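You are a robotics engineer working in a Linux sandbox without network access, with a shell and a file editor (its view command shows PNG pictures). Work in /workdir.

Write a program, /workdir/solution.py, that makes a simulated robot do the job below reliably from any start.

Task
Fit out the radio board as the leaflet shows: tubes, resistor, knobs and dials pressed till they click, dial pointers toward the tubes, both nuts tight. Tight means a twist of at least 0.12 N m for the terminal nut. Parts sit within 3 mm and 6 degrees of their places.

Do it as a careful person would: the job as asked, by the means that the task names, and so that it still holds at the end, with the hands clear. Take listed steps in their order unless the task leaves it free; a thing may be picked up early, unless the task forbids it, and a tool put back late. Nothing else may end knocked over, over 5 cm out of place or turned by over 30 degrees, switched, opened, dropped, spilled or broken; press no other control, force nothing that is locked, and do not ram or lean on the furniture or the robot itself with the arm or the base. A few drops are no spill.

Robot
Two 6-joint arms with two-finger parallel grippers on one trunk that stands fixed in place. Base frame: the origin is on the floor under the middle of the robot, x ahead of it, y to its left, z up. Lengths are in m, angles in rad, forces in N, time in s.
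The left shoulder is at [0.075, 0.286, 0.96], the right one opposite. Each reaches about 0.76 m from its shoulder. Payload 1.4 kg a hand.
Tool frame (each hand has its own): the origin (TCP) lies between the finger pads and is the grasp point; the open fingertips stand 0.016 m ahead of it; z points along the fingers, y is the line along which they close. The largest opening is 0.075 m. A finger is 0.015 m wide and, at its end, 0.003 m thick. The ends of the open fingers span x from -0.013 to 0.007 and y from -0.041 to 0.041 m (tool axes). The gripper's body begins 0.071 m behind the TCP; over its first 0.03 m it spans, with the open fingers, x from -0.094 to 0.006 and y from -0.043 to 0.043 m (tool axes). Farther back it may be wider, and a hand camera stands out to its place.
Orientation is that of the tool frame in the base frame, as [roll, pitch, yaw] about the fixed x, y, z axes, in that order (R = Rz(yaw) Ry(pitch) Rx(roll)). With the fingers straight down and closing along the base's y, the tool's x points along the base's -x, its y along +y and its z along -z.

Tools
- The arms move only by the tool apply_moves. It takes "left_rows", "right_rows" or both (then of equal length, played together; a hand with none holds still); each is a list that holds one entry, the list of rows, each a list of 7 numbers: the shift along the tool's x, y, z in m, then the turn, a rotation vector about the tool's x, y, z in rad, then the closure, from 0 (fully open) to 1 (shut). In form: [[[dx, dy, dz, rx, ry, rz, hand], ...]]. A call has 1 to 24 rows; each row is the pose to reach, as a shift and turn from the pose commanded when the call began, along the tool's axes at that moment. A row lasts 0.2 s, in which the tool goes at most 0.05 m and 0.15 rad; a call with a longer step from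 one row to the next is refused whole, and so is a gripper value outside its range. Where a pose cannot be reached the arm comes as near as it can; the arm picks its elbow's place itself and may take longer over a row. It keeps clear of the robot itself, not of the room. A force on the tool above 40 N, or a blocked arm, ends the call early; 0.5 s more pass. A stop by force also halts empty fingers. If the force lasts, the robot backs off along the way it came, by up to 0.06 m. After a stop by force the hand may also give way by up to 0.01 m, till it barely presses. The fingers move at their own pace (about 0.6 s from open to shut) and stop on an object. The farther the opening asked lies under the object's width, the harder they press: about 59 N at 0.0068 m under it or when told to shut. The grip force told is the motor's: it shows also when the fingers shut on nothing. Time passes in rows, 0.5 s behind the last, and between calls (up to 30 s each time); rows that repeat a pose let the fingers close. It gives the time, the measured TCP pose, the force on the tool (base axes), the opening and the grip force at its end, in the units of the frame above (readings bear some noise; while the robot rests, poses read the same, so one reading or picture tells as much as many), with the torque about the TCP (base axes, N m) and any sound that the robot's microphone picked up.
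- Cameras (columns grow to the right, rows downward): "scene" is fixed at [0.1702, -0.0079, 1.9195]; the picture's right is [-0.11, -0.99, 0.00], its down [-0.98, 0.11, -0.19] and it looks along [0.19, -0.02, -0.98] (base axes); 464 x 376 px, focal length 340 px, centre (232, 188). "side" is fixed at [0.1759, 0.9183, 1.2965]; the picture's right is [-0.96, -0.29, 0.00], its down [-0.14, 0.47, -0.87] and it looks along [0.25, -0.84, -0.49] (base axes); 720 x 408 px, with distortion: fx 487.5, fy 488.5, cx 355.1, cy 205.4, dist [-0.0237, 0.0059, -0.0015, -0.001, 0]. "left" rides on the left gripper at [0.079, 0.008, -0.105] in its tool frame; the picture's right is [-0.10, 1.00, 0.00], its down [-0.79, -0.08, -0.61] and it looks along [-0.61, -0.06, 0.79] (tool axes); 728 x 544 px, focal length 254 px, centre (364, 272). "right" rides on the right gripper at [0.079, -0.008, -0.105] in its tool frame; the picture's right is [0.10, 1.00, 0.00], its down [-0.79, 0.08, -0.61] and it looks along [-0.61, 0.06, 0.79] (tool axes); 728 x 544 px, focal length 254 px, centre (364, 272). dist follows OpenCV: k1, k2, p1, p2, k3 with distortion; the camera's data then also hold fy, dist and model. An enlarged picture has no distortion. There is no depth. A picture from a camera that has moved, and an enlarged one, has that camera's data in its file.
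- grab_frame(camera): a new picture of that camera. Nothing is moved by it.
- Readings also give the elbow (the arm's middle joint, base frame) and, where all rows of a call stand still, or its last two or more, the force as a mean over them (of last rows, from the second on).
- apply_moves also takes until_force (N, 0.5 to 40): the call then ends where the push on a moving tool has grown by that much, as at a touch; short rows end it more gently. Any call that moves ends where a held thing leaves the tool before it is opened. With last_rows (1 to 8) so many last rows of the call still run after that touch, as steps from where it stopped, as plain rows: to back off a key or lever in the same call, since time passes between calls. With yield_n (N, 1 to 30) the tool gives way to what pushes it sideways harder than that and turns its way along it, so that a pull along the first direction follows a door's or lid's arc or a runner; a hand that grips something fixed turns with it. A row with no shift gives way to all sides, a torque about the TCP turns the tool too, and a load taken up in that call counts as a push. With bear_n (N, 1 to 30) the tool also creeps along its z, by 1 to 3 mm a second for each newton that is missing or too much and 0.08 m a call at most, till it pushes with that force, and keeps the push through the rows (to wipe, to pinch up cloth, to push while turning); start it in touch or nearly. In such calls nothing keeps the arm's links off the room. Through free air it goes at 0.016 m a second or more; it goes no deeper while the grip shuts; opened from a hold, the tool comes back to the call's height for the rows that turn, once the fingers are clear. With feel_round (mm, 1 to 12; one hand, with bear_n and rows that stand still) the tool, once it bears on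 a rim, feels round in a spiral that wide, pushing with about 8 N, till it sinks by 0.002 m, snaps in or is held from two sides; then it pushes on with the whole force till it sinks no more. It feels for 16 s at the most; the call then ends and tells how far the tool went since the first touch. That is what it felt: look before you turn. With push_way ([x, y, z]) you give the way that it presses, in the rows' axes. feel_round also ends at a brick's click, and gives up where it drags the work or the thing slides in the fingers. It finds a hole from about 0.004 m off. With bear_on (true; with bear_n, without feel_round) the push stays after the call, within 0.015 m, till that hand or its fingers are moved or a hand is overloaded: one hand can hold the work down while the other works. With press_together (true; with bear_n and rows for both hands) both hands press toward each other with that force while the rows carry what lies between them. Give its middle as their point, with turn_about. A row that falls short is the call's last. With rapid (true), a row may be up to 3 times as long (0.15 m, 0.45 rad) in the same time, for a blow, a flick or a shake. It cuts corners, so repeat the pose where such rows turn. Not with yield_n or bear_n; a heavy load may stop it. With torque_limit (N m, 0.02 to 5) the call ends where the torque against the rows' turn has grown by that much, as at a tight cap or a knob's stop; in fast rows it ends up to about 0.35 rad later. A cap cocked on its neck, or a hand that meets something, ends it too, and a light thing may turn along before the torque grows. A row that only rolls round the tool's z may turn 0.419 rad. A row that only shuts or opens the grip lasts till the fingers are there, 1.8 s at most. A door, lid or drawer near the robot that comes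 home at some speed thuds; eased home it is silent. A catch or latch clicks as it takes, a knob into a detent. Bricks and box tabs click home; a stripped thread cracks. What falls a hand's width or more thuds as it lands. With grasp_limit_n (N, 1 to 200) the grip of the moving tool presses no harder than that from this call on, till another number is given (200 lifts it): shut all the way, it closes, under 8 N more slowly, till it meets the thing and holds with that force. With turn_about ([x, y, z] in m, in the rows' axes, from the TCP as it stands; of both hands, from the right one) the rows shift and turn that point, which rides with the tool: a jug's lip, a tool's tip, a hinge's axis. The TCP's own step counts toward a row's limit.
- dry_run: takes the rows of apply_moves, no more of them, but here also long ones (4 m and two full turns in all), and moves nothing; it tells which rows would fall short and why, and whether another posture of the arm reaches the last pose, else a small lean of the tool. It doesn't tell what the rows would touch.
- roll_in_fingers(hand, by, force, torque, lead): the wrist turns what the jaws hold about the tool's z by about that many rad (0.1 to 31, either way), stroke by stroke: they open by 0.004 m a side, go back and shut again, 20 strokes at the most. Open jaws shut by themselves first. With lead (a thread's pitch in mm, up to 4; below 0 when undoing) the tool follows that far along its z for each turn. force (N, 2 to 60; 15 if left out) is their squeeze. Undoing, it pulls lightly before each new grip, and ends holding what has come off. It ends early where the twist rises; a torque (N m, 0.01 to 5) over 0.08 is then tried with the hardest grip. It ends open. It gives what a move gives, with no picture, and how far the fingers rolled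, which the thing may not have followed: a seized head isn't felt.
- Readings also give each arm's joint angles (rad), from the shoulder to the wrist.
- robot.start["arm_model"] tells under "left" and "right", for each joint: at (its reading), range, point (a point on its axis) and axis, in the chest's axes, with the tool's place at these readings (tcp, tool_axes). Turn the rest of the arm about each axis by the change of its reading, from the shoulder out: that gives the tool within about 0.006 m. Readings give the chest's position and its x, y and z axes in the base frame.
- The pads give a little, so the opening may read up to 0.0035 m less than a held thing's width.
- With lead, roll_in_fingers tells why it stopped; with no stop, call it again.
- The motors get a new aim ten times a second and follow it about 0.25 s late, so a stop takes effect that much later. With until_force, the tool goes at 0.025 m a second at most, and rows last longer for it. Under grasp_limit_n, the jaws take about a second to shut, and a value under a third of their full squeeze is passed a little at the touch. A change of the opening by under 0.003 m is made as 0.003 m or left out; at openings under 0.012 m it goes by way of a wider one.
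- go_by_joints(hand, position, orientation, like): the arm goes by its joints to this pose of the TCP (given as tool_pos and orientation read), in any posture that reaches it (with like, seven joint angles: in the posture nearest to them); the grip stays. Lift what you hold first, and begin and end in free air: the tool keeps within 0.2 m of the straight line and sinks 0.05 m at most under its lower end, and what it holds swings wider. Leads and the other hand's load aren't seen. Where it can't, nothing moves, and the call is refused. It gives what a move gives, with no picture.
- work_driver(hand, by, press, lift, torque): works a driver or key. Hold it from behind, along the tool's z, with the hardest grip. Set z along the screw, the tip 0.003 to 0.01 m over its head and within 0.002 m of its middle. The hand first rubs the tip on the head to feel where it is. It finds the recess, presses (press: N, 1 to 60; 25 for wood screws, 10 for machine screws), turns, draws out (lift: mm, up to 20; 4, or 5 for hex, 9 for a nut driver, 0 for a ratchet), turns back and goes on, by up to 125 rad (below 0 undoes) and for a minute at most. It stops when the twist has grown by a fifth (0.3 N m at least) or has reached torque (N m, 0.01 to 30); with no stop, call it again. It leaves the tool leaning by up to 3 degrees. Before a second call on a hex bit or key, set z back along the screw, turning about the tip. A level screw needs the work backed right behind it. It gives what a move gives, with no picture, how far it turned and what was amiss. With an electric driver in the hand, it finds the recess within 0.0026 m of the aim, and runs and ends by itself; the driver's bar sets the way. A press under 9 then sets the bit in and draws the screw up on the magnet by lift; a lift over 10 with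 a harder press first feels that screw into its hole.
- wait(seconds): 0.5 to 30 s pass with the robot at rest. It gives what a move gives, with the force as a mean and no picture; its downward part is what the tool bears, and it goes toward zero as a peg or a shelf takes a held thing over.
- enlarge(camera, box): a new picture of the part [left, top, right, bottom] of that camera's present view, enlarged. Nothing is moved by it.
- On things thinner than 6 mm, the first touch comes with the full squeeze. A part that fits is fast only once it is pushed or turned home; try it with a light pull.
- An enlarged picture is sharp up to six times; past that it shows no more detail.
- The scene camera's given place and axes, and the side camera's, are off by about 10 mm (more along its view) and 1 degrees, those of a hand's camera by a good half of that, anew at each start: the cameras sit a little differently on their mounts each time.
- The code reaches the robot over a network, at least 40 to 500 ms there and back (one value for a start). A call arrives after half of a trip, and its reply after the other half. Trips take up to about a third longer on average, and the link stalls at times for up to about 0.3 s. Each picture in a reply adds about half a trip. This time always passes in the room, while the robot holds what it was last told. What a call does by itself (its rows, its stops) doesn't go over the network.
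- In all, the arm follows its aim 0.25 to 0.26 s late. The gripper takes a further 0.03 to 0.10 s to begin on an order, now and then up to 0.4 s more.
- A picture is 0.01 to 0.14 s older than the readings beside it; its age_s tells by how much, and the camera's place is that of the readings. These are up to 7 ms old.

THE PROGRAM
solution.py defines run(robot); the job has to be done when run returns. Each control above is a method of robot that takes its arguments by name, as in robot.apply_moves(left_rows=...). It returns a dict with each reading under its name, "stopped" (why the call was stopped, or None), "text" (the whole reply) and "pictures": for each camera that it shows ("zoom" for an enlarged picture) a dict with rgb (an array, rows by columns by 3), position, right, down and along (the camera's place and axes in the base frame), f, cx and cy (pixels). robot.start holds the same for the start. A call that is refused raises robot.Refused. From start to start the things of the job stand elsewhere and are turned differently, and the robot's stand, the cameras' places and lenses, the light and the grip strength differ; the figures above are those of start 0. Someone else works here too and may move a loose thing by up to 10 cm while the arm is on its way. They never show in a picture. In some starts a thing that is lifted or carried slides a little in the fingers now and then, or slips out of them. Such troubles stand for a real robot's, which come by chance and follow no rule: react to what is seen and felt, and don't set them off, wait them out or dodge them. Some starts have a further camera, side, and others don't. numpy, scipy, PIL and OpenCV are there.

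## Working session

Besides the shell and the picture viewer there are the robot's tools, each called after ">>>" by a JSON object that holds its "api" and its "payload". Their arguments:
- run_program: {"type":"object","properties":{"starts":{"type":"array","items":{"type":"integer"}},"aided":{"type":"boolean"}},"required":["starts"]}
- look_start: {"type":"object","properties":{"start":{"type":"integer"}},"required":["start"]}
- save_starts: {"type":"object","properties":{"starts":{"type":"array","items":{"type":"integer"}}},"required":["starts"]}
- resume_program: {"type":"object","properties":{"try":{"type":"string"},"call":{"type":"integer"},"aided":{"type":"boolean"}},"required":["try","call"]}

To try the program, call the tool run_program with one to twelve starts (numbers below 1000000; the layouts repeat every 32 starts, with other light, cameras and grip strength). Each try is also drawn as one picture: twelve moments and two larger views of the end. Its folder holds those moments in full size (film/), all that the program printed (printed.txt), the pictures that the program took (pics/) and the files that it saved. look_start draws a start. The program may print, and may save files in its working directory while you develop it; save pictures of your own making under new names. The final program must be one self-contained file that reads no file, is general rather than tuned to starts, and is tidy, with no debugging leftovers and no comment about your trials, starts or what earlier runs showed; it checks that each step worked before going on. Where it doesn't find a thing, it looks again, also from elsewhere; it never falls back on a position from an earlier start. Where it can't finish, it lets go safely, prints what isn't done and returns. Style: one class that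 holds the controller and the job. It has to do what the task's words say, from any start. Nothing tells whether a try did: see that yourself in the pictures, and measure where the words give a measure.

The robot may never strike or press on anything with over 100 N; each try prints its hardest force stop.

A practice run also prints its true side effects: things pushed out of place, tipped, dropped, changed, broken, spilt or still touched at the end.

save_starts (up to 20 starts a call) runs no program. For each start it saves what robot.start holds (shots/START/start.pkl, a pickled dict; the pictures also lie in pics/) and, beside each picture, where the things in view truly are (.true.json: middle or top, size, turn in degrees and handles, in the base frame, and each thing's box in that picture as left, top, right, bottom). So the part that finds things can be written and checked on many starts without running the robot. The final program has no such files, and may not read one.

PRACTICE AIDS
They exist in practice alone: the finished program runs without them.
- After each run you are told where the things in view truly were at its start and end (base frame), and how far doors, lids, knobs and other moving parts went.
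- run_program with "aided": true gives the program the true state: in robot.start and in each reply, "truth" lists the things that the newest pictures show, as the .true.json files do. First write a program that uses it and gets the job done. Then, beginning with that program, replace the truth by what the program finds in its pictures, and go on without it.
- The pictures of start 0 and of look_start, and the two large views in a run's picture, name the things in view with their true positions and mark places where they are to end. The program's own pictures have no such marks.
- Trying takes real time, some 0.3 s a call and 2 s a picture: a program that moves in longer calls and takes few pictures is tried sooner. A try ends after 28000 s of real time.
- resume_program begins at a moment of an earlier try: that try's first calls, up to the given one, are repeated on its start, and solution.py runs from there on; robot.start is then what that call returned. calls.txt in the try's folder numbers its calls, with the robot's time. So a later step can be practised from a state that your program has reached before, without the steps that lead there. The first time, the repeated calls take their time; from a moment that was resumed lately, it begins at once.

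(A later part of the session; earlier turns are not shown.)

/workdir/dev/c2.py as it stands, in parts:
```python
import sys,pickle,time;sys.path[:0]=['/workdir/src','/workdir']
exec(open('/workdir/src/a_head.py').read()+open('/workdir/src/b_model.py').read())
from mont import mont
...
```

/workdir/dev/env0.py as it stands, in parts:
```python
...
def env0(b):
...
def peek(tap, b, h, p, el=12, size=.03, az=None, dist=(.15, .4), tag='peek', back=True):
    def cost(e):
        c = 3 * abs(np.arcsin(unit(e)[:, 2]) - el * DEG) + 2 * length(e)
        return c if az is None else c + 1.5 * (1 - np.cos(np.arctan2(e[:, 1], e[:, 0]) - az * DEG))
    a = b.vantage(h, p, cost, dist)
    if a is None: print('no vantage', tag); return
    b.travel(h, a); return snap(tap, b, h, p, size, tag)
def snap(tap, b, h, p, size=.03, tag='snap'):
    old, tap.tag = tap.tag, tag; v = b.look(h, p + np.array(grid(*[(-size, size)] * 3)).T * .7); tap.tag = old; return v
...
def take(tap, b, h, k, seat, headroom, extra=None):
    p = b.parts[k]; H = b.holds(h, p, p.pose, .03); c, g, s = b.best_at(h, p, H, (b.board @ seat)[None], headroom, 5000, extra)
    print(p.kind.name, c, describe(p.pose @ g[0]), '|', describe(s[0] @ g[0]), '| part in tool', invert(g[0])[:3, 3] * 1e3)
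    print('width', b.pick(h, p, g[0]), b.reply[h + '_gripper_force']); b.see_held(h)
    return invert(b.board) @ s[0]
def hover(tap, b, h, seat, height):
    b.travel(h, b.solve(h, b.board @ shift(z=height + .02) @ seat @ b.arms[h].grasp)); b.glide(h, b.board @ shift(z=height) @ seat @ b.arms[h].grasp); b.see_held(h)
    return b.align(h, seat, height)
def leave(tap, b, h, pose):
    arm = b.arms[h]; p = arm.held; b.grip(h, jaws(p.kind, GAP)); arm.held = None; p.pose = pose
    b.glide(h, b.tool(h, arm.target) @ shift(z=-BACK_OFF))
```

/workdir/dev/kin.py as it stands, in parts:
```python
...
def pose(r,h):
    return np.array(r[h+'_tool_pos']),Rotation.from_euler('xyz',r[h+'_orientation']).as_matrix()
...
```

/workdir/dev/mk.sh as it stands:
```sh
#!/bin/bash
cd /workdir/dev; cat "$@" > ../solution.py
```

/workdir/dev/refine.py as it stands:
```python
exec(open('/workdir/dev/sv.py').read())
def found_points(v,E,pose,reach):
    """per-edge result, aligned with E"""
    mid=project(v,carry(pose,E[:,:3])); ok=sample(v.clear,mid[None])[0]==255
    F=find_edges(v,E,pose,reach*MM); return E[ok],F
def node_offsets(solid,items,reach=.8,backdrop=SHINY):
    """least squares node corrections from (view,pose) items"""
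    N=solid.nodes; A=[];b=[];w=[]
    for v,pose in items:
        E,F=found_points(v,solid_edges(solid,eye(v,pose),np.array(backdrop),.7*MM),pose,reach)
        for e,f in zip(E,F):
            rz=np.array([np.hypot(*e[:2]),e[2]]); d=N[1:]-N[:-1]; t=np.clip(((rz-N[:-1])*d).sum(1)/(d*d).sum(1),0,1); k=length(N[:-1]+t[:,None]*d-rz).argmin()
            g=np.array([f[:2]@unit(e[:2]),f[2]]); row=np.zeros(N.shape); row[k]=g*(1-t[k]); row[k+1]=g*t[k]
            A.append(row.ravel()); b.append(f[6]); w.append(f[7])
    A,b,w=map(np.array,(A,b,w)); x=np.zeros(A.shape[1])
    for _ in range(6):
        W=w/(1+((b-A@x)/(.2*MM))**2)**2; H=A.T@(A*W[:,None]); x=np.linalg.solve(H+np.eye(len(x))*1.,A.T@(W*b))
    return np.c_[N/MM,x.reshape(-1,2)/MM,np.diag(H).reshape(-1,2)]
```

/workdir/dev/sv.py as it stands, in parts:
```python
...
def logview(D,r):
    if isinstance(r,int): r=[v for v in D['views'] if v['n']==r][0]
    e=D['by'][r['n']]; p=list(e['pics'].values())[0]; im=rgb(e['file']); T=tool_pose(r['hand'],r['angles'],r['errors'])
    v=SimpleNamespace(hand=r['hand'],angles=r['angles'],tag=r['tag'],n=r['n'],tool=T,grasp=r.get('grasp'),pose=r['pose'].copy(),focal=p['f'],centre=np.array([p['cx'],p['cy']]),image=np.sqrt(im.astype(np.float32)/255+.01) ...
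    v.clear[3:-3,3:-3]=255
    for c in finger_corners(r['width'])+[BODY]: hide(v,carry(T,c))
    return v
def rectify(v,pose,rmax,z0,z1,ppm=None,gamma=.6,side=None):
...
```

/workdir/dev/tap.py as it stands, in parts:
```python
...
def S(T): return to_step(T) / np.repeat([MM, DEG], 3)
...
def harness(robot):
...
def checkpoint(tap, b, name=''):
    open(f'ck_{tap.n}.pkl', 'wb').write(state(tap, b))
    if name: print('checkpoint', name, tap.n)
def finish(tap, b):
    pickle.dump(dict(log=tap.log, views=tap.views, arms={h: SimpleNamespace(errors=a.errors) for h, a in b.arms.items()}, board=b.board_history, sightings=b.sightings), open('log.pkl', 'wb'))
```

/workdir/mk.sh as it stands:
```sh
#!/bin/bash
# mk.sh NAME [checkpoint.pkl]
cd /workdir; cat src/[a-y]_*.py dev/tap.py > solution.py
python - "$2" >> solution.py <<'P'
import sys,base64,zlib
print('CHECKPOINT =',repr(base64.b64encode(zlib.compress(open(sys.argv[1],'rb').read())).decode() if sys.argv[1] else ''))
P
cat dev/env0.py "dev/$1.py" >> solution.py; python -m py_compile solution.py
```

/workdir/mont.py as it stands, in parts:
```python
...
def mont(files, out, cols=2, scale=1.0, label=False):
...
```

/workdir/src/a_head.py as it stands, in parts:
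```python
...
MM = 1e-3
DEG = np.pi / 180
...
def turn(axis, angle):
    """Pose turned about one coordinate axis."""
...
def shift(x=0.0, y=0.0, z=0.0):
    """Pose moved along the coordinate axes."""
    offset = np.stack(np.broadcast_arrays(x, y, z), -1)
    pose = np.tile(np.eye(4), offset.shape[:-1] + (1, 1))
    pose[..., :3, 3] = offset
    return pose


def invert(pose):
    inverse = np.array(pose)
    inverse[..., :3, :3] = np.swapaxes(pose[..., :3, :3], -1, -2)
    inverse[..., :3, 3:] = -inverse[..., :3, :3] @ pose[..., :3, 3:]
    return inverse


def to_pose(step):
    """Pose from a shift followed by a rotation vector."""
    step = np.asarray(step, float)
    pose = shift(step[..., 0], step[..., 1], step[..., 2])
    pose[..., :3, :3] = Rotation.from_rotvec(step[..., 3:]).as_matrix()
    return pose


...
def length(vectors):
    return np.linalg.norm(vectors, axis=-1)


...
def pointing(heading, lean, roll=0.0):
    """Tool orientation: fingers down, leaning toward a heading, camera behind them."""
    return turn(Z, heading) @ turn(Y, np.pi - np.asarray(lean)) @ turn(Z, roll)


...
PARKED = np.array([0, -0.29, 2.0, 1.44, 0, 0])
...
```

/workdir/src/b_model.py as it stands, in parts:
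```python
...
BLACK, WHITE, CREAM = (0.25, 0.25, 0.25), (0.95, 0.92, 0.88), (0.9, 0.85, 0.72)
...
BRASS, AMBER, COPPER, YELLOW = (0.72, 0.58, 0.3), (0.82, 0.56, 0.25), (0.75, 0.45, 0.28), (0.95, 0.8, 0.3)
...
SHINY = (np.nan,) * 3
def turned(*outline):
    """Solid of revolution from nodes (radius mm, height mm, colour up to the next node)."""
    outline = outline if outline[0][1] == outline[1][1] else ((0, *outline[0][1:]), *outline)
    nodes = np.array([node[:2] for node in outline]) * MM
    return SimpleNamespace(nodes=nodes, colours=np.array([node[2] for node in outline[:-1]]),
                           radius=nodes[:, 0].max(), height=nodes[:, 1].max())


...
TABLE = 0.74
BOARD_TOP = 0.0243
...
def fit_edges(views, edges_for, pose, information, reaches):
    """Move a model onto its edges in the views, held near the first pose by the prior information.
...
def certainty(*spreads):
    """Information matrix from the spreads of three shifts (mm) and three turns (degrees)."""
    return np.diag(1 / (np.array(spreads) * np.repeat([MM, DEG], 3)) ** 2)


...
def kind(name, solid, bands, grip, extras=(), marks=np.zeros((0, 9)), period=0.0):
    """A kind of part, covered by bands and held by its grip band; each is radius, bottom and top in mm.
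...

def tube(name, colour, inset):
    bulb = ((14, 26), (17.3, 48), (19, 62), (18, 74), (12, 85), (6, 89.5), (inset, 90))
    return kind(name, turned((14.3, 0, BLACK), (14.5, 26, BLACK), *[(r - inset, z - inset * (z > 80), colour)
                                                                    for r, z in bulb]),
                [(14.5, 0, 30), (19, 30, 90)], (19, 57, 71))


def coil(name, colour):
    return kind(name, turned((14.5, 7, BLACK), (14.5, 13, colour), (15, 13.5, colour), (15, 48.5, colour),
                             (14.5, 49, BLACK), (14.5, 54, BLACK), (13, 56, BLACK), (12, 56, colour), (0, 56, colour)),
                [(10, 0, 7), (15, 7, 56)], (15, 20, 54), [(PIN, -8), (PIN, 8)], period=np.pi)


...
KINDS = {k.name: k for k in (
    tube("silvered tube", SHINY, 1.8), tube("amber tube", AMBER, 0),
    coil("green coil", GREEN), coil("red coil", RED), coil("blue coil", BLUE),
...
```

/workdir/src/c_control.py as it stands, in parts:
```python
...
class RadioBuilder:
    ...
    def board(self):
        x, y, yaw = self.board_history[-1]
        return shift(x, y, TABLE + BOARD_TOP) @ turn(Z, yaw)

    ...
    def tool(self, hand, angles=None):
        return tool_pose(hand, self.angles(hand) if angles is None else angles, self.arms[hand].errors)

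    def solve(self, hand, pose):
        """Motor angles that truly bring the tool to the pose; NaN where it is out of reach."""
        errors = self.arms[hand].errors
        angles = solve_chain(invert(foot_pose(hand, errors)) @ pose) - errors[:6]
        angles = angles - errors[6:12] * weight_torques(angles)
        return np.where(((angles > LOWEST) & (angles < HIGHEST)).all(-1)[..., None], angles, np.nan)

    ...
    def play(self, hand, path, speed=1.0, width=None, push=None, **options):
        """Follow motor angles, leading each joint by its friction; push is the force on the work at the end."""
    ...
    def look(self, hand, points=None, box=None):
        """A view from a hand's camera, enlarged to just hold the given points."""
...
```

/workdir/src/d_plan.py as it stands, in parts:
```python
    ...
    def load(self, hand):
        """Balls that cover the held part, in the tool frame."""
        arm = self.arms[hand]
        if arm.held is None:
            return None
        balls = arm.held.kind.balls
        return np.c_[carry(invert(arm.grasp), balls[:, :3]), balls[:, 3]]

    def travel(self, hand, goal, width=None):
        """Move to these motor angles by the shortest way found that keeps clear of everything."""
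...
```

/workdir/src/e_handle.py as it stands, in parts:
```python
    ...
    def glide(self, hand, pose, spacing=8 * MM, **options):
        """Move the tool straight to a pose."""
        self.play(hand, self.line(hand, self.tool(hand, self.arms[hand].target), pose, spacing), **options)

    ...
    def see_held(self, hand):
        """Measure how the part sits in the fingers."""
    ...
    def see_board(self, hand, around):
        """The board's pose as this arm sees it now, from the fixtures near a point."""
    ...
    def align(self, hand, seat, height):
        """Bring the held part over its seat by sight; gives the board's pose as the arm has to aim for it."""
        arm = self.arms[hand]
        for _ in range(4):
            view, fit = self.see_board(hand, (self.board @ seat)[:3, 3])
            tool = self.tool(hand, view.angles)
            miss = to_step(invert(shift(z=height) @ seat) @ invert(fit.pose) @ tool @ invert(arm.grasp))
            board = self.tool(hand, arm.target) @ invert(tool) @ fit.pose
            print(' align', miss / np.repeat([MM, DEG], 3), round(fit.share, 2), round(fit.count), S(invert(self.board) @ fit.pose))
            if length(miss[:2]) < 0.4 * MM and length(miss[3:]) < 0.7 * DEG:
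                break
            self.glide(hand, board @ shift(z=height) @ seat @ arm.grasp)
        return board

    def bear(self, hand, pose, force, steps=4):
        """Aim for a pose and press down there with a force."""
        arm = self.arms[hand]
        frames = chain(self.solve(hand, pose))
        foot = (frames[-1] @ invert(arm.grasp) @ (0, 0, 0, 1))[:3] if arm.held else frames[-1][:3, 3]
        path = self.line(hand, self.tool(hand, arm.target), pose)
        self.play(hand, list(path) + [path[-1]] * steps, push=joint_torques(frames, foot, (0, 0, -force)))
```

View /workdir/tmp/m1.png

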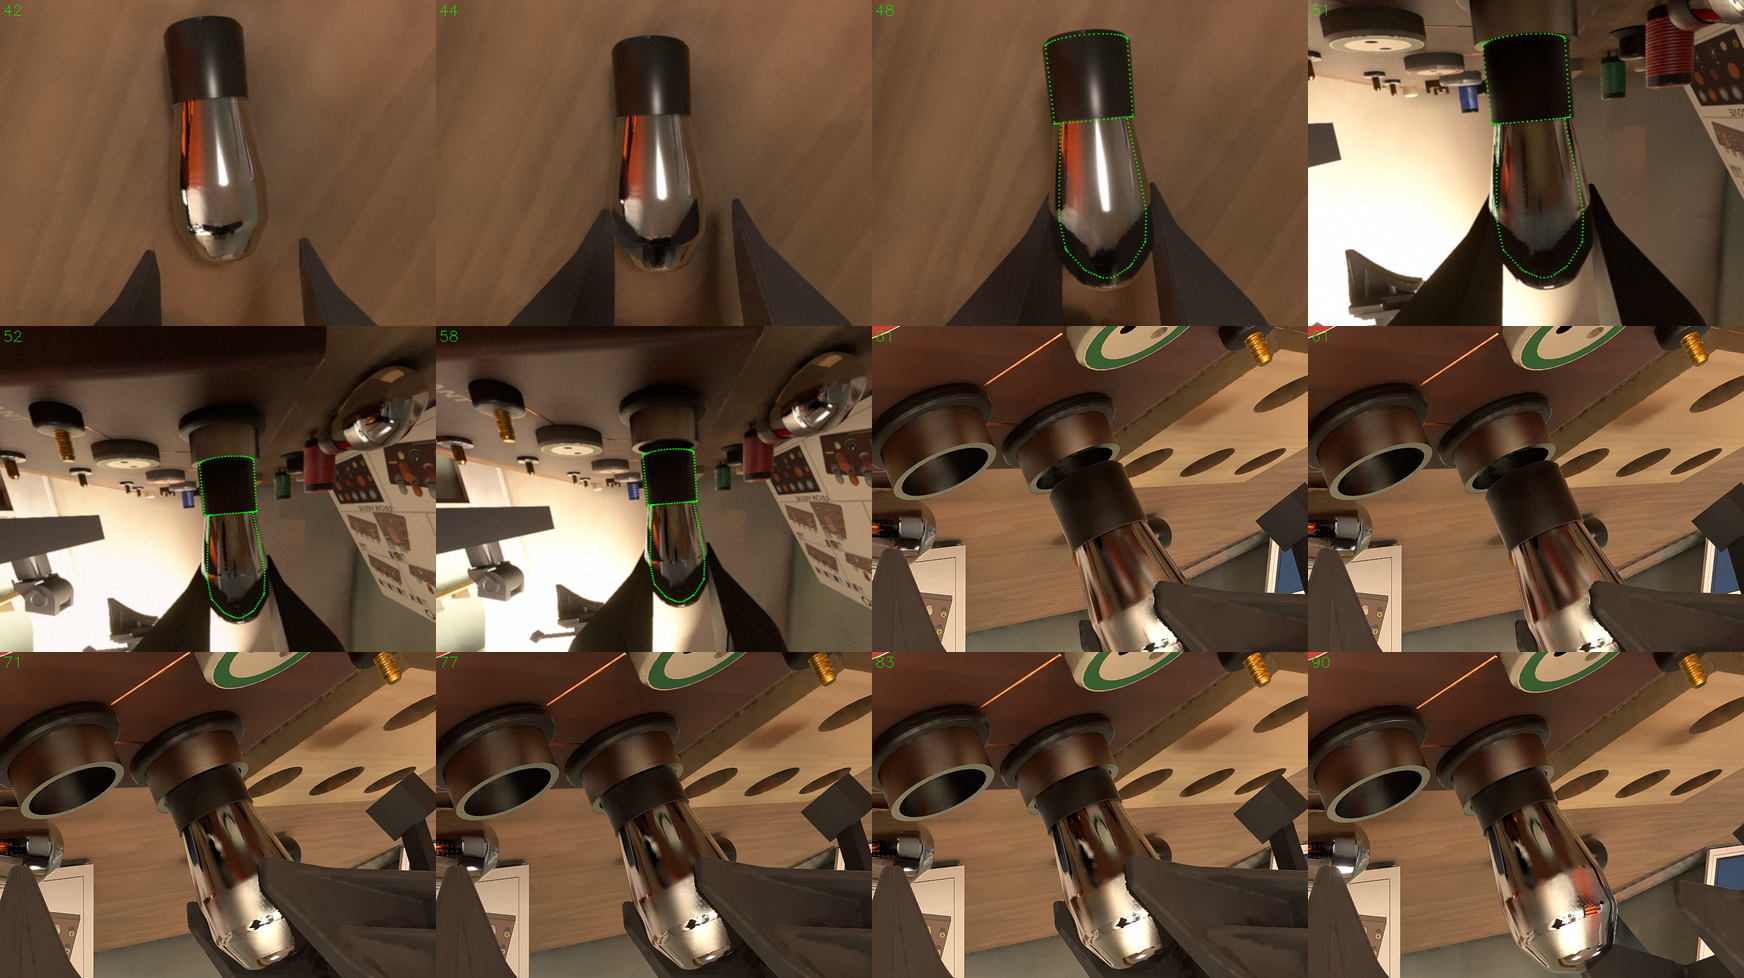

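```bash
cd /workdir; python - <<'E'
exec(open('/workdir/dev/refine.py').read())
D=load('017_start0'); B=shift(*D['board'][-1][:2],TABLE+BOARD_TOP)@turn(Z,D['board'][-1][2])
ims=[]
for n in (71,90):
    v=logview(D,n); f=fit_edges([v],board_edges,B,certainty(3,3,3,.3,.3,.3),(3,2,1.5,1,.7,.5)); print(S(invert(B)@f.pose),f.share)
    ims.append(rectify(v,f.pose@shift(-.14,.064,.0057),25,10,95,10))
for n in (44,51):
    v=logview(D,n); P=v.tool@invert([r for r in D['views'] if r['n']==52][0]['grasp']) if n==51 else None
    if P is None: continue
    ims.append(rectify(v,P,25,-5,95,8.5))
mont(ims,'tmp/m1.png',3)
E
```

```text
[-2.16 -0.39 -0.72  0.2   0.06  0.32] 0.590906404862946
[-2.13 -0.29 -0.85  0.19  0.07  0.3 ] 0.6090741835900306
```

View /workdir/tmp/m1.png

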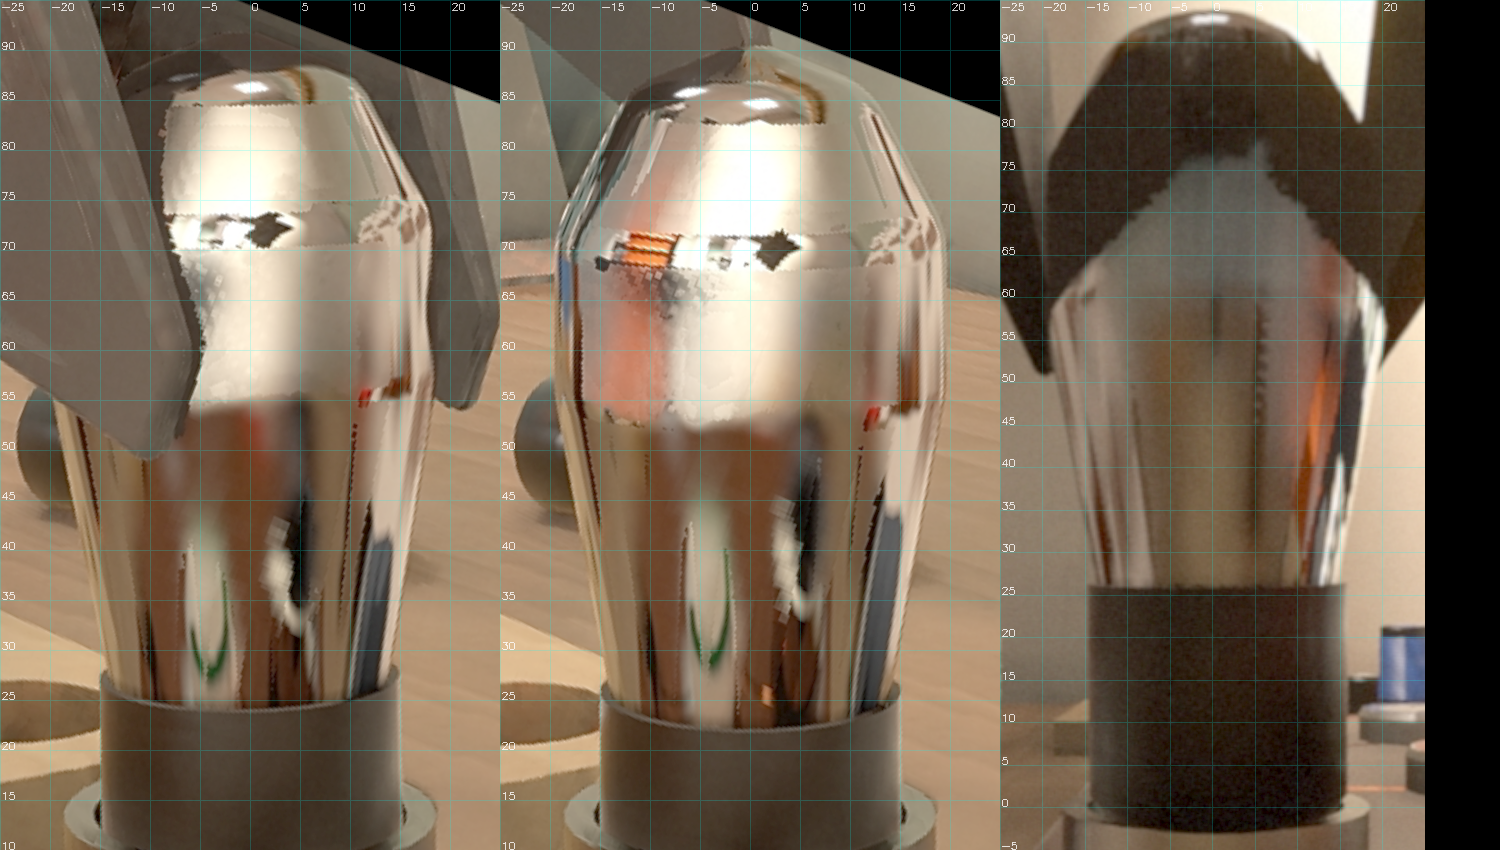

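```bash
cd /workdir; python - <<'E'
exec(open('/workdir/dev/refine.py').read())
D=load('017_start0'); prev=None
for r in D['views']:
    if r['hand']!='left' or not 40<r['n']<68: continue
    if prev is not None: print(r['n'],'dtarget',(r['target']-prev['target'])/DEG,'dmeas',(r['angles']-prev['angles'])/DEG,'err',(r['angles']-r['target'])/DEG)
    prev=r
print(prev['angles'])
E
sed -n 1,60p dev/trk.py
```

```text
44 dtarget [ 1.19  5.94 -2.71 -0.7  -2.69 -3.15] dmeas [ 1.01  6.34 -3.33 -0.75 -2.64 -2.86] err [-0.    0.29 -0.47 -0.24  0.1   0.15]
48 dtarget [ 0.83 -4.9   5.54 -2.92  0.69  4.75] dmeas [ 0.85 -4.75  5.62 -2.38  0.71  4.56] err [ 0.01  0.44 -0.38  0.3   0.12 -0.04]
51 dtarget [-17.53 -12.74  22.7  -44.33  86.76  -9.6 ] dmeas [-17.61 -13.24  23.3  -44.09  86.17  -9.06] err [-0.07 -0.06  0.23  0.54 -0.46  0.51]
52 dtarget [0. 0. 0. 0. 0. 0.] dmeas [-0.   -0.    0.03 -0.03 -0.   -0.01] err [-0.07 -0.06  0.26  0.51 -0.46  0.5 ]
54 dtarget [-1.11 -0.36 -1.09  1.43 -1.12 -0.38] dmeas [-1.27 -0.22 -0.68  0.21 -1.1  -1.71] err [-0.23  0.09  0.67 -0.71 -0.45 -0.83]
56 dtarget [ 0.18 -0.2  -0.47  1.36  0.02  1.35] dmeas [ 0.32 -0.08 -0.78  1.64 -0.    1.89] err [-0.09  0.21  0.36 -0.44 -0.47 -0.3 ]
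58 dtarget [ 0.09 -0.19  0.38 -0.35 -0.02 -0.52] dmeas [0.28 0.01 0.03 0.29 0.11 0.03] err [ 0.1   0.41  0.01  0.2  -0.34  0.25]
63 dtarget [-0.21  0.81  0.93 -2.35 -0.11 -0.72] dmeas [-0.45  0.27  1.52 -3.06 -0.26 -1.31] err [-0.13 -0.14  0.6  -0.51 -0.5  -0.35]
65 dtarget [-0.01  0.8   0.26 -1.07 -0.   -0.01] dmeas [-0.03  0.86  0.31 -1.38  0.01 -0.06] err [-0.16 -0.08  0.65 -0.81 -0.49 -0.39]
67 dtarget [-0.01  0.82  0.23 -1.06 -0.   -0.01] dmeas [ 0.03  0.79 -0.02 -0.9  -0.01  0.07] err [-0.12 -0.11  0.39 -0.65 -0.49 -0.31]
[-0.16  0.71  1.78  0.06  1.12  0.88]
from kin import *
from scipy.optimize import least_squares
def rotv(v): return cv2.Rodrigues(np.asarray(v,float))[0]
def circ(c,r,n,sign):
    a=(np.arange(n)+.5)*2*np.pi/n
    N=np.stack([np.cos(a),np.sin(a),0*a],1)
    return np.asarray(c)+r*N, N*sign      # N points toward the brighter side
def seg(a,b,n,sign=1):
    a,b=np.array(a,float),np.array(b,float);t=(np.arange(n)+.5)/n
    d=(b-a)/np.linalg.norm(b-a)
    return a+t[:,None]*(b-a),np.tile(np.cross([0,0,1],d)*sign,(n,1))
PAR=dict(sy=66.,sx=70.,sz=44.,sri=15.5,sro=19.3,cx=105.,cy=0.,cz=28.,cri=14.3,cro=18.7,hx=8.,hr=2.4,top=20.,dx=50.,dy=-61.,kx=113.,ky=-69.,wz=23.,wr=8.5,t0=26.,t1=34.,tw=4.,kr0=26.5,kr1=30.,ka=15.,kw=.4)
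def model(p):
    p={k:v/1e3 for k,v in p.items()};M=[];tag=[]
    def add(x,t): M.append(x);tag.extend([t]*len(x[0]))
    for i in range(-2,3):
        c=[i*p['sx'],p['sy'],p['sz']]
        add(circ(c,p['sri'],20,1),0);add(circ(c,p['sro'],20,-1),1)
    for i in(-1,0,1):
        c=np.array([i*p['cx'],p['cy'],p['cz']])
        add(circ(c,p['cri'],24,-1),2);add(circ(c,p['cro'],24,1),3)
        for s in(-1,1): add(circ(c+[s*p['hx'],0,0],p['hr'],6,1),4)
    for s in(-1,1):
        add(circ([s*p['dx'],p['dy'],p['wz']],p['wr'],12,-1),5);add(circ([s*p['kx'],p['ky'],p['wz']],p['wr'],12,-1),5)
        c=np.array([s*p['dx'],p['dy'],p['top']])
        A,B,C=c+[0,p['t0'],0],c+[p['tw'],p['t1'],0],c+[-p['tw'],p['t1'],0]
        for a,b in((A,B),(B,C),(C,A)): add(seg(a+(b-a)*.15,b+(a-b)*.15,3),6)
        for k in(-5,-4,-3,-2,-1,1,2,3,4,5):
            a=np.radians(k*p['ka']*1e3);e=np.array([np.sin(a),np.cos(a),0]);n=np.array([e[1],-e[0],0])
            m=c+e*(p['kr0']+p['kr1'])/2
            add((np.array([m+n*p['kw'],m-n*p['kw']]),np.array([-n,n])),7)
    return np.vstack([m[0] for m in M]),np.vstack([m[1] for m in M]),np.array(tag)
def prj(K,R,t,P):
    X=P@R.T+t
    return X[:,:2]/np.maximum(X[:,2:],1e-3)*K[0]+K[1:]
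def normals(K,R,t,P,N):
    uv=prj(K,R,t,P);T=np.cross([0,0,1],N)
    d=prj(K,R,t,P+T*1e-4)-uv;n=np.stack([d[:,1],-d[:,0]],1);n/=np.linalg.norm(n,axis=1,keepdims=True)+1e-12
    s=np.sign(((prj(K,R,t,P+N*1e-4)-uv)*n).sum(1))
    return uv,n*s[:,None]
def grey(rgb): return cv2.GaussianBlur(np.sqrt(rgb.astype(np.float32).mean(2)/255+.01),(0,0),.6)
def samp(im,uv): return cv2.remap(im,(uv[...,0]-.5).astype(np.float32),(uv[...,1]-.5).astype(np.float32),cv2.INTER_LINEAR,borderMode=cv2.BORDER_REPLICATE)
def search(g,uv,n,reach):
    o=np.arange(-reach-1.5,reach+1.51,.5)
    pr=samp(g,uv[:,None]+o[None,:,None]*n[:,None])
    d=pr[:,2:]-pr[:,:-2];o=o[1:-1]
    pk=(d[:,1:-1]>=d[:,:-2])&(d[:,1:-1]>d[:,2:])
    sc=np.where(pk,np.minimum(d[:,1:-1],.08)*np.exp(-.5*(o[1:-1]/reach)**2),-1)
    k=sc.argmax(1)+1;i=np.arange(len(k));a,b,c=d[i,k-1],d[i,k],d[i,k+1]
    off=o[k]+.5*np.clip(.5*(a-c)/(a-2*b+c-1e-9),-1,1)
    return off,np.where(sc.max(1)>0,b,0)
def gripmask(c,h,base):
    return None
def visible(K,R,t,P,shape,Kb):
    uv=prj(K,R,t,P);ub=prj(Kb,R,t,P)
    ok=(uv[:,0]>3)&(uv[:,1]>3)&(uv[:,0]<shape[1]-3)&(uv[:,1]<shape[0]-3)&((P@R.T+t)[:,2]>.02)
    return ok&(ub[:,1]<380)&~((ub[:,1]>235+0*ub[:,0])&(abs(abs(ub[:,0]-368)-75-(ub[:,1]-235)*.35)<18+(ub[:,1]-235)*.5))
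def icp(g,K,R,t,M,ok,reaches):
    P,N=M[0][ok],M[1][ok]
    for reach in reaches:
```

```bash
cd /workdir; cat > dev/x4.py <<'E'
def run(robot):
    global FRICTION_LAG
    tap, b = harness(robot); R = {}
    try:
        h = 'left'; arm = b.arms[h]; lag = FRICTION_LAG.copy(); rng = np.random.default_rng(1)
        poses = [np.array([-.16, .62, 1.78, .15, 1.12, .88]), b.solve(h, shift(.42, .05, .93) @ pointing(-.5, .3))]
        for i, a0 in enumerate(poses):
            FRICTION_LAG = lag; b.travel(h, a0); T0 = b.tool(h, a0)
            down = np.sign(b.solve(h, shift(z=-.005) @ T0) - a0); print('down', (b.solve(h, shift(z=-.005) @ T0) - a0) / DEG)
            for mode in 'ABC':
                E = []; FRICTION_LAG = lag * (mode == 'A')
                for k in range(9):
                    T = shift(*rng.normal(size=3) * 1.2 * MM) @ T0 @ to_pose(np.r_[0, 0, 0, rng.normal(size=3) * .3 * DEG]); a = b.solve(h, T)
                    if mode == 'A': b.play(h, [a])
                    if mode == 'B': b.play(h, [a - down * np.array([.7, 1.2, 1, 1.6, 1.6, 1.6]) * DEG * f for f in (1, 1, .6, .35, .18, .07, 0)])
                    if mode == 'C': b.play(h, [a + down * np.array([.45, .8, .6, 1., 1., 1.]) * DEG * f * (-1) ** j for j, f in enumerate(np.linspace(1, 0, 9)) for _ in range(2)])
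                    v = b.look(h, box=[300, 200, 430, 297]); E.append(np.r_[(v.angles - a) / DEG, (b.tool(h, v.angles) - T)[:3, 3] * 1e3])
                E = np.array(E); print(i, mode, 'mean', E.mean(0), '\n     std', E.std(0)); R[i, mode] = E
        pickle.dump(R, open('R.pkl', 'wb'))
    finally: finish(tap, b)
E
./mk.sh x4 runs/017_start0/ck_48.pkl
```

```text
(no output)
```

>>> {"api": "resume_program", "payload": {"try": "017_start0", "call": 48}}

```text
start 0: the program ran to its end; ended at 316 s after 110 calls; force stops 0; side effects: radio tube2 is still touched; picture: runs/018_start0/film.png
truly, at the start (base frame, m): radio board middle [0.435, -0.05, 0.762], turned -90.0 degrees; green coil middle [0.608, -0.25, 0.768], turned -116.0 degrees; red coil middle [0.596, -0.031, 0.768], turned 5.0 degrees; blue coil middle [0.399, -0.43, 0.768], turned -20.0 degrees; copper shield can middle [0.334, 0.409, 0.773], turned -88.0 degrees; copper shield can middle [0.39, 0.277, 0.773], turned -152.0 degrees; silvered amplifier tube middle [0.594, 0.052, 0.758], turned -160.0 degrees; silvered amplifier tube middle [0.3, 0.214, 0.758], turned -92.0 degrees; silvered amplifier tube middle [0.46, 0.475, 0.758], turned 54.0 degrees; amber detector tube middle [0.666, 0.358, 0.758], turned 30.0 degrees; silvered amplifier tube middle [0.262, 0.037, 0.758], turned -97.0 degrees; tuning dial middle [0.605, -0.143, 0.752], turned 125.0 degrees; tuning dial middle [0.413, -0.508, 0.752], turned 104.0 degrees; rheostat knob middle [0.67, -0.329, 0.75], turned -115.0 degrees; rheostat knob middle [0.29, -0.475, 0.75], turned -32.0 degrees; terminal nut middle [0.725, -0.327, 0.746], turned -146.0 degrees
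truly, at the end (base frame, m): radio board middle [0.435, -0.05, 0.762], turned -90.0 degrees; green coil middle [0.608, -0.25, 0.768], turned -116.0 degrees; red coil middle [0.596, -0.031, 0.768], turned 5.0 degrees; blue coil middle [0.399, -0.43, 0.768], turned -20.0 degrees; copper shield can middle [0.334, 0.409, 0.773], turned -88.0 degrees; copper shield can middle [0.39, 0.277, 0.773], turned -152.0 degrees; silvered amplifier tube middle [0.594, 0.052, 0.758], turned -160.0 degrees; silvered amplifier tube middle [0.3, 0.214, 0.758], turned -92.0 degrees; silvered amplifier tube middle [0.412, 0.054, 0.911], turned 126.0 degrees; amber detector tube middle [0.666, 0.358, 0.758], turned 30.0 degrees; silvered amplifier tube middle [0.262, 0.037, 0.758], turned -97.0 degrees; tuning dial middle [0.605, -0.143, 0.752], turned 125.0 degrees; tuning dial middle [0.413, -0.508, 0.752], turned 104.0 degrees; rheostat knob middle [0.67, -0.329, 0.75], turned -115.0 degrees; rheostat knob middle [0.29, -0.475, 0.75], turned -32.0 degrees; terminal nut middle [0.725, -0.327, 0.746], turned -146.0 degrees
down [-0.01  0.61  0.33 -0.94 -0.   -0.01]
0 A mean [-0.04  0.16  0.2  -0.   -0.24  0.03 -1.06  0.29 -2.62] 
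     std [0.05 0.16 0.22 0.29 0.18 0.21 1.02 0.36 1.3 ]
0 B mean [ 0.18 -0.21  0.11  0.18  0.05  0.2  -0.1   1.38  0.95] 
     std [0.06 0.09 0.19 0.46 0.09 0.23 0.72 0.51 0.61]
0 C mean [ 0.04  0.2   0.15  0.1  -0.28 -0.02 -0.85  0.98 -2.94] 
     std [0.04 0.1  0.16 0.28 0.11 0.15 0.76 0.35 0.57]
down [-0.01  0.08  1.01 -1.08 -0.   -0.01]
1 A mean [ 0.05  0.22  0.01  0.1   0.07  0.14 -0.35  0.61 -1.71] 
     std [0.09 0.15 0.22 0.14 0.12 0.1  0.43 0.6  1.22]
1 B mean [ 0.15 -0.2  -0.03  0.15  0.38  0.4  -0.21  0.54  1.54] 
     std [0.08 0.13 0.21 0.21 0.13 0.13 0.35 0.55 0.61]
1 C mean [ 0.02  0.19  0.29 -0.19  0.06 -0.   -0.56  0.38 -2.75] 
     std [0.07 0.13 0.14 0.14 0.1  0.11 0.42 0.64 1.23]
```

```bash
cd /workdir; python - <<'E'
s=open('src/b_model.py').read()
old=s[s.index("def tube(name"):s.index("def coil(name")]
new='''def tube(name, colour):
    return kind(name, turned((14.3, 0, BLACK), (15, 0.8, BLACK), (15, 25, BLACK), (14.2, 25, colour), (19.1, 55, colour),
                             (19.1, 71, colour), (12.5, 84.5, colour), (6, 88.7, colour), (0, 90, colour)),
                [(15, 0, 30), (19.2, 30, 90)], (19.1, 55, 71))


'''
s=s.replace(old,new).replace('tube("silvered tube", SHINY, 1.8), tube("amber tube", AMBER, 0)','tube("silvered tube", SHINY), tube("amber tube", AMBER)')
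open('src/b_model.py','w').write(s)
s=open('src/e_handle.py').read()
s=s.replace("""            board = self.tool(hand, arm.target) @ invert(tool) @ fit.pose
""","""            board = shift(*(self.board @ shift(z=height) @ seat - self.tool(hand, arm.target) @ invert(arm.grasp))[:3, 3] * -1
                          - self.board[:3, :3] @ seat[:3, :3] @ miss[:3]) @ self.board
""").replace("if length(miss[:2]) < 0.4 * MM and length(miss[3:]) < 0.7 * DEG:","if length((seat[:3, :3] @ miss[:3])[:2]) < 0.6 * MM:")
open('src/e_handle.py','w').write(s)
E
cat >> dev/env0.py <<'E'
def tolerance(tap, b, h, B, seat, hov, entry, offs, F=4):
    arm = b.arms[h]
    for o in offs:
        O = shift(o[0] * MM, o[1] * MM); sp = turn(Z, (o[2] if len(o) > 2 else 0) * DEG)
        b.glide(h, B @ shift(z=hov) @ O @ seat @ sp @ arm.grasp); w0 = where(b, h, seat)
        b.bear(h, B @ shift(z=entry - .004) @ O @ seat @ sp @ arm.grasp, F); print(' tol', o, w0[[0, 1, 2, 5]], '->', where(b, h, seat), b.reply.get('heard'))
        b.glide(h, B @ shift(z=hov) @ O @ seat @ sp @ arm.grasp, 4 * MM)
def ladder(tap, b, h, B, seat, Fs, p=None):
    arm = b.arms[h]; b.glide(h, B @ seat @ arm.grasp, 3 * MM)
    for F in Fs:
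        b.bear(h, B @ seat @ arm.grasp, F); heard = b.reply.get('heard'); print(' F', F, heard, b.reply[h + '_wrist_force'], where(b, h, seat))
        if heard: break
    b.bear(h, B @ seat @ arm.grasp, 0)
def where(b, h, seat):
    v, f = b.see_board(h, (b.board @ seat)[:3, 3]); P = invert(f.pose) @ b.tool(h, v.angles) @ invert(b.arms[h].grasp)
    return np.r_[(P - seat)[:3, 3] * 1e3, S(P @ invert(seat))[3:]]
def lean_near(t, w=3): return lambda T: w * abs(np.arcsin(-T[:, 2, 0]) - t * DEG)
E
cat > dev/x5.py <<'E'
def run(robot):
    tap, b = harness(robot)
    try:
        env0(b)
        h = 'left'; arm = b.arms[h]
        seat = take(tap, b, h, 2, shift(-.14, .064, .0057), .025); B = hover(tap, b, h, seat, .020)
        tolerance(tap, b, h, B, seat, .020, .014, [(3.5, 0), (0, 2.5), (-1.5, 0)]); b.see_held(h); B = b.align(h, seat, .02)
        ladder(tap, b, h, B, seat, (10, 13, 16, 20)); leave(tap, b, h, b.board @ seat); b.travel(h, PARKED); checkpoint(tap, b, 'tube')
        h = 'right'; arm = b.arms[h]
        seat = take(tap, b, h, 5, shift(-.105, 0, .0027), .025, lean_near(45)); checkpoint(tap, b, 'coil held'); B = hover(tap, b, h, seat, .014)
        p = (b.board @ seat @ (0, 0, .03, 1))[:3]
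        peek(tap, b, 'left', p, 5, .04, az=170); snap(tap, b, 'left', p - (0, 0, .015), .02)
        tolerance(tap, b, h, B, seat, .012, .007, [(0, 0, 20), (3, 0), (0, 2), (-1, 0), (0, 0, 8)]); B = b.align(h, seat, .012)
        ladder(tap, b, h, B, seat, (2, 6, 10, 15)); leave(tap, b, h, b.board @ seat); snap(tap, b, 'left', p, .04); b.travel(h, PARKED); b.travel('left', PARKED); checkpoint(tap, b, 'coil')
    finally: finish(tap, b)
E
./mk.sh x5 runs/017_start0/ck_40.pkl
```

```text
(no output)
```

>>> {"api": "resume_program", "payload": {"try": "017_start0", "call": 40}}

```text
start 0: the program ran to its end; ended at 289 s after 114 calls; force stops 0; side effects: none; picture: runs/019_start0/film.png
truly, at the start (base frame, m): radio board middle [0.435, -0.05, 0.762], turned -90.0 degrees; green coil middle [0.608, -0.25, 0.768], turned -116.0 degrees; red coil middle [0.596, -0.031, 0.768], turned 5.0 degrees; blue coil middle [0.399, -0.43, 0.768], turned -20.0 degrees; copper shield can middle [0.334, 0.409, 0.773], turned -88.0 degrees; copper shield can middle [0.39, 0.277, 0.773], turned -152.0 degrees; silvered amplifier tube middle [0.594, 0.052, 0.758], turned -160.0 degrees; silvered amplifier tube middle [0.3, 0.214, 0.758], turned -92.0 degrees; silvered amplifier tube middle [0.46, 0.475, 0.758], turned 54.0 degrees; amber detector tube middle [0.666, 0.358, 0.758], turned 30.0 degrees; silvered amplifier tube middle [0.262, 0.037, 0.758], turned -97.0 degrees; tuning dial middle [0.605, -0.143, 0.752], turned 125.0 degrees; tuning dial middle [0.413, -0.508, 0.752], turned 104.0 degrees; rheostat knob middle [0.67, -0.329, 0.75], turned -115.0 degrees; rheostat knob middle [0.29, -0.475, 0.75], turned -32.0 degrees; terminal nut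 middle [0.725, -0.327, 0.746], turned -146.0 degrees
truly, at the end (base frame, m): radio board middle [0.435, -0.05, 0.762], turned -90.0 degrees; green coil middle [0.44, 0.065, 0.798], turned -64.0 degrees; red coil middle [0.596, -0.031, 0.768], turned 5.0 degrees; blue coil middle [0.399, -0.43, 0.768], turned -20.0 degrees; copper shield can middle [0.334, 0.409, 0.773], turned -88.0 degrees; copper shield can middle [0.39, 0.277, 0.773], turned -152.0 degrees; silvered amplifier tube middle [0.594, 0.052, 0.758], turned -160.0 degrees; silvered amplifier tube middle [0.3, 0.214, 0.758], turned -92.0 degrees; silvered amplifier tube middle [0.499, 0.09, 0.815], turned 73.0 degrees; amber detector tube middle [0.666, 0.358, 0.758], turned 30.0 degrees; silvered amplifier tube middle [0.262, 0.037, 0.758], turned -97.0 degrees; tuning dial middle [0.605, -0.143, 0.752], turned 125.0 degrees; tuning dial middle [0.413, -0.508, 0.752], turned 104.0 degrees; rheostat knob middle [0.67, -0.329, 0.75], turned -115.0 degrees; rheostat knob middle [0.29, -0.475, 0.75], turned -32.0 degrees; terminal nut middle [0.725, -0.327, 0.746], turned -146.0 degrees
46 238 [ 3.22 -1.69  0.43  0.16  0.39 -0.29]
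 tol (3.5, 0) [ 3.59 -1.68 19.47  0.21] -> [ 2.99 -2.41 13.74 -1.16 -0.22  0.68] None
 tol (0, 2.5) [ 1.82  0.29 18.47 -0.05] -> [ 0.06 -0.26  1.7  -0.51  0.38 -0.01] None
 tol (-1.5, 0) [-0.46 -2.42 18.01  0.1 ] -> [-1.88 -3.92 14.6  -1.05 -0.25  0.37] None
 held [-0.08 -0.07  0.23 -0.11  0.81  0.18] 0.61
 align [-0.33 -1.31  0.84 -0.62 -1.22  0.14] 0.45 234 [ 2.6  -0.94  0.42  0.2   0.39 -0.19]
 align [-0.33  0.08  0.71 -0.41 -0.22  0.23] 0.49 248 [ 3.24 -1.91  0.29  0.11  0.39 -0.3 ]
 F 10 None [2.9, -0.7, 9.1] [ 1.54  0.22  1.32 -0.38 -0.31  0.14]
 F 13 None [2.3, -0.3, 13.9] [ 1.55  0.19  1.27 -0.17 -0.29  0.15]
 F 16 snap [7.4, 0.1, 14.3] [ 1.33 -0.22  0.34 -0.59  0.65  0.39]
checkpoint tube 87
green coil [0.06] lean 45 toward 29, cam side 45, closing tilt 0 | lean 45 toward 55, cam side 45, closing tilt 0 | part in tool [30.92  0.   34.22]
 see [ -2.47  -1.25   2.17   0.18   0.37 -10.73] 0.43
 see [-1.71 -0.39 -0.27  0.17  0.67 -2.85] 0.42
width 0.0285 58.6
 held [ 1.24 -0.56 -0.61 -0.38 -3.89  0.35] 0.56
checkpoint coil held 95
 held [-0.96  0.17  1.59  0.51  2.76 -0.65] 0.49
 align [ 2.32 -1.85 -3.45  0.25  2.23 -0.24] 0.62 127 [-1.46 -0.96 -0.12  0.3   0.05  0.12]
 align [-0.4   2.05  1.66 -0.36 -0.42 -0.01] 0.66 138 [-1.41 -0.72 -0.36  0.24  0.17  0.14]
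 align [ 0.14  0.23 -0.14 -0.52 -0.63  0.04] 0.66 130 [-0.99 -0.91 -0.13  0.24  0.23  0.1 ]
 tol (0, 0, 20) [-1.08 -0.98 11.44 19.94] -> [-2.77  0.05  7.46  0.03  0.45 20.21] None
 tol (3, 0) [ 4.19 -1.97  9.62 -0.06] -> [ 1.33  0.74  7.94 -0.23  0.24 -0.05] None
 tol (0, 2) [ 0.66  2.35 13.75 -0.25] -> [-0.79  3.06  7.64 -0.08 -0.07 -0.3 ] None
 tol (-1, 0) [ 1.2   0.22 10.07 -0.27] -> [-0.54  0.61  7.82 -0.25 -0.11 -0.25] None
 tol (0, 0, 8) [-1.63 -0.36 13.22  8.11] -> [-0.82 -0.48  7.39 -0.12 -0.01  8.05] None
 align [ 0.58 -1.57 -3.13 -0.56 -0.58  8.3 ] 0.61 158 [-0.64 -0.29  0.25  0.05  0.26 -0.  ]
 align [ 1.13 -0.01  1.15 -0.8  -0.8  -0.1 ] 0.64 127 [-1.42 -0.86  0.2   0.26  0.24  0.11]
 align [-0.9   2.21  2.94 -0.29 -0.37 -0.09] 0.66 137 [-1.92 -1.16 -0.42  0.21  0.18  0.15]
 align [ 1.17 -2.07 -1.88 -0.6  -0.53  0.15] 0.64 129 [-1.85 -1.22 -0.45  0.31  0.19  0.02]
 F 2 None [1.8, 0.9, 3.4] [-4.69  4.52  7.38  0.53  0.29 -0.1 ]
 F 6 None [3.1, 1.3, 8.9] [-4.61  4.5   7.41  0.35  0.15 -0.04]
 F 10 None [-1.7, -2.0, 12.6] [-4.49  4.56  7.38  0.41 -0.04 -0.28]
 F 15 None [0.8, 0.4, 17.6] [-3.36  3.73  0.57  0.67 -0.97  0.58]
checkpoint coil 154
```

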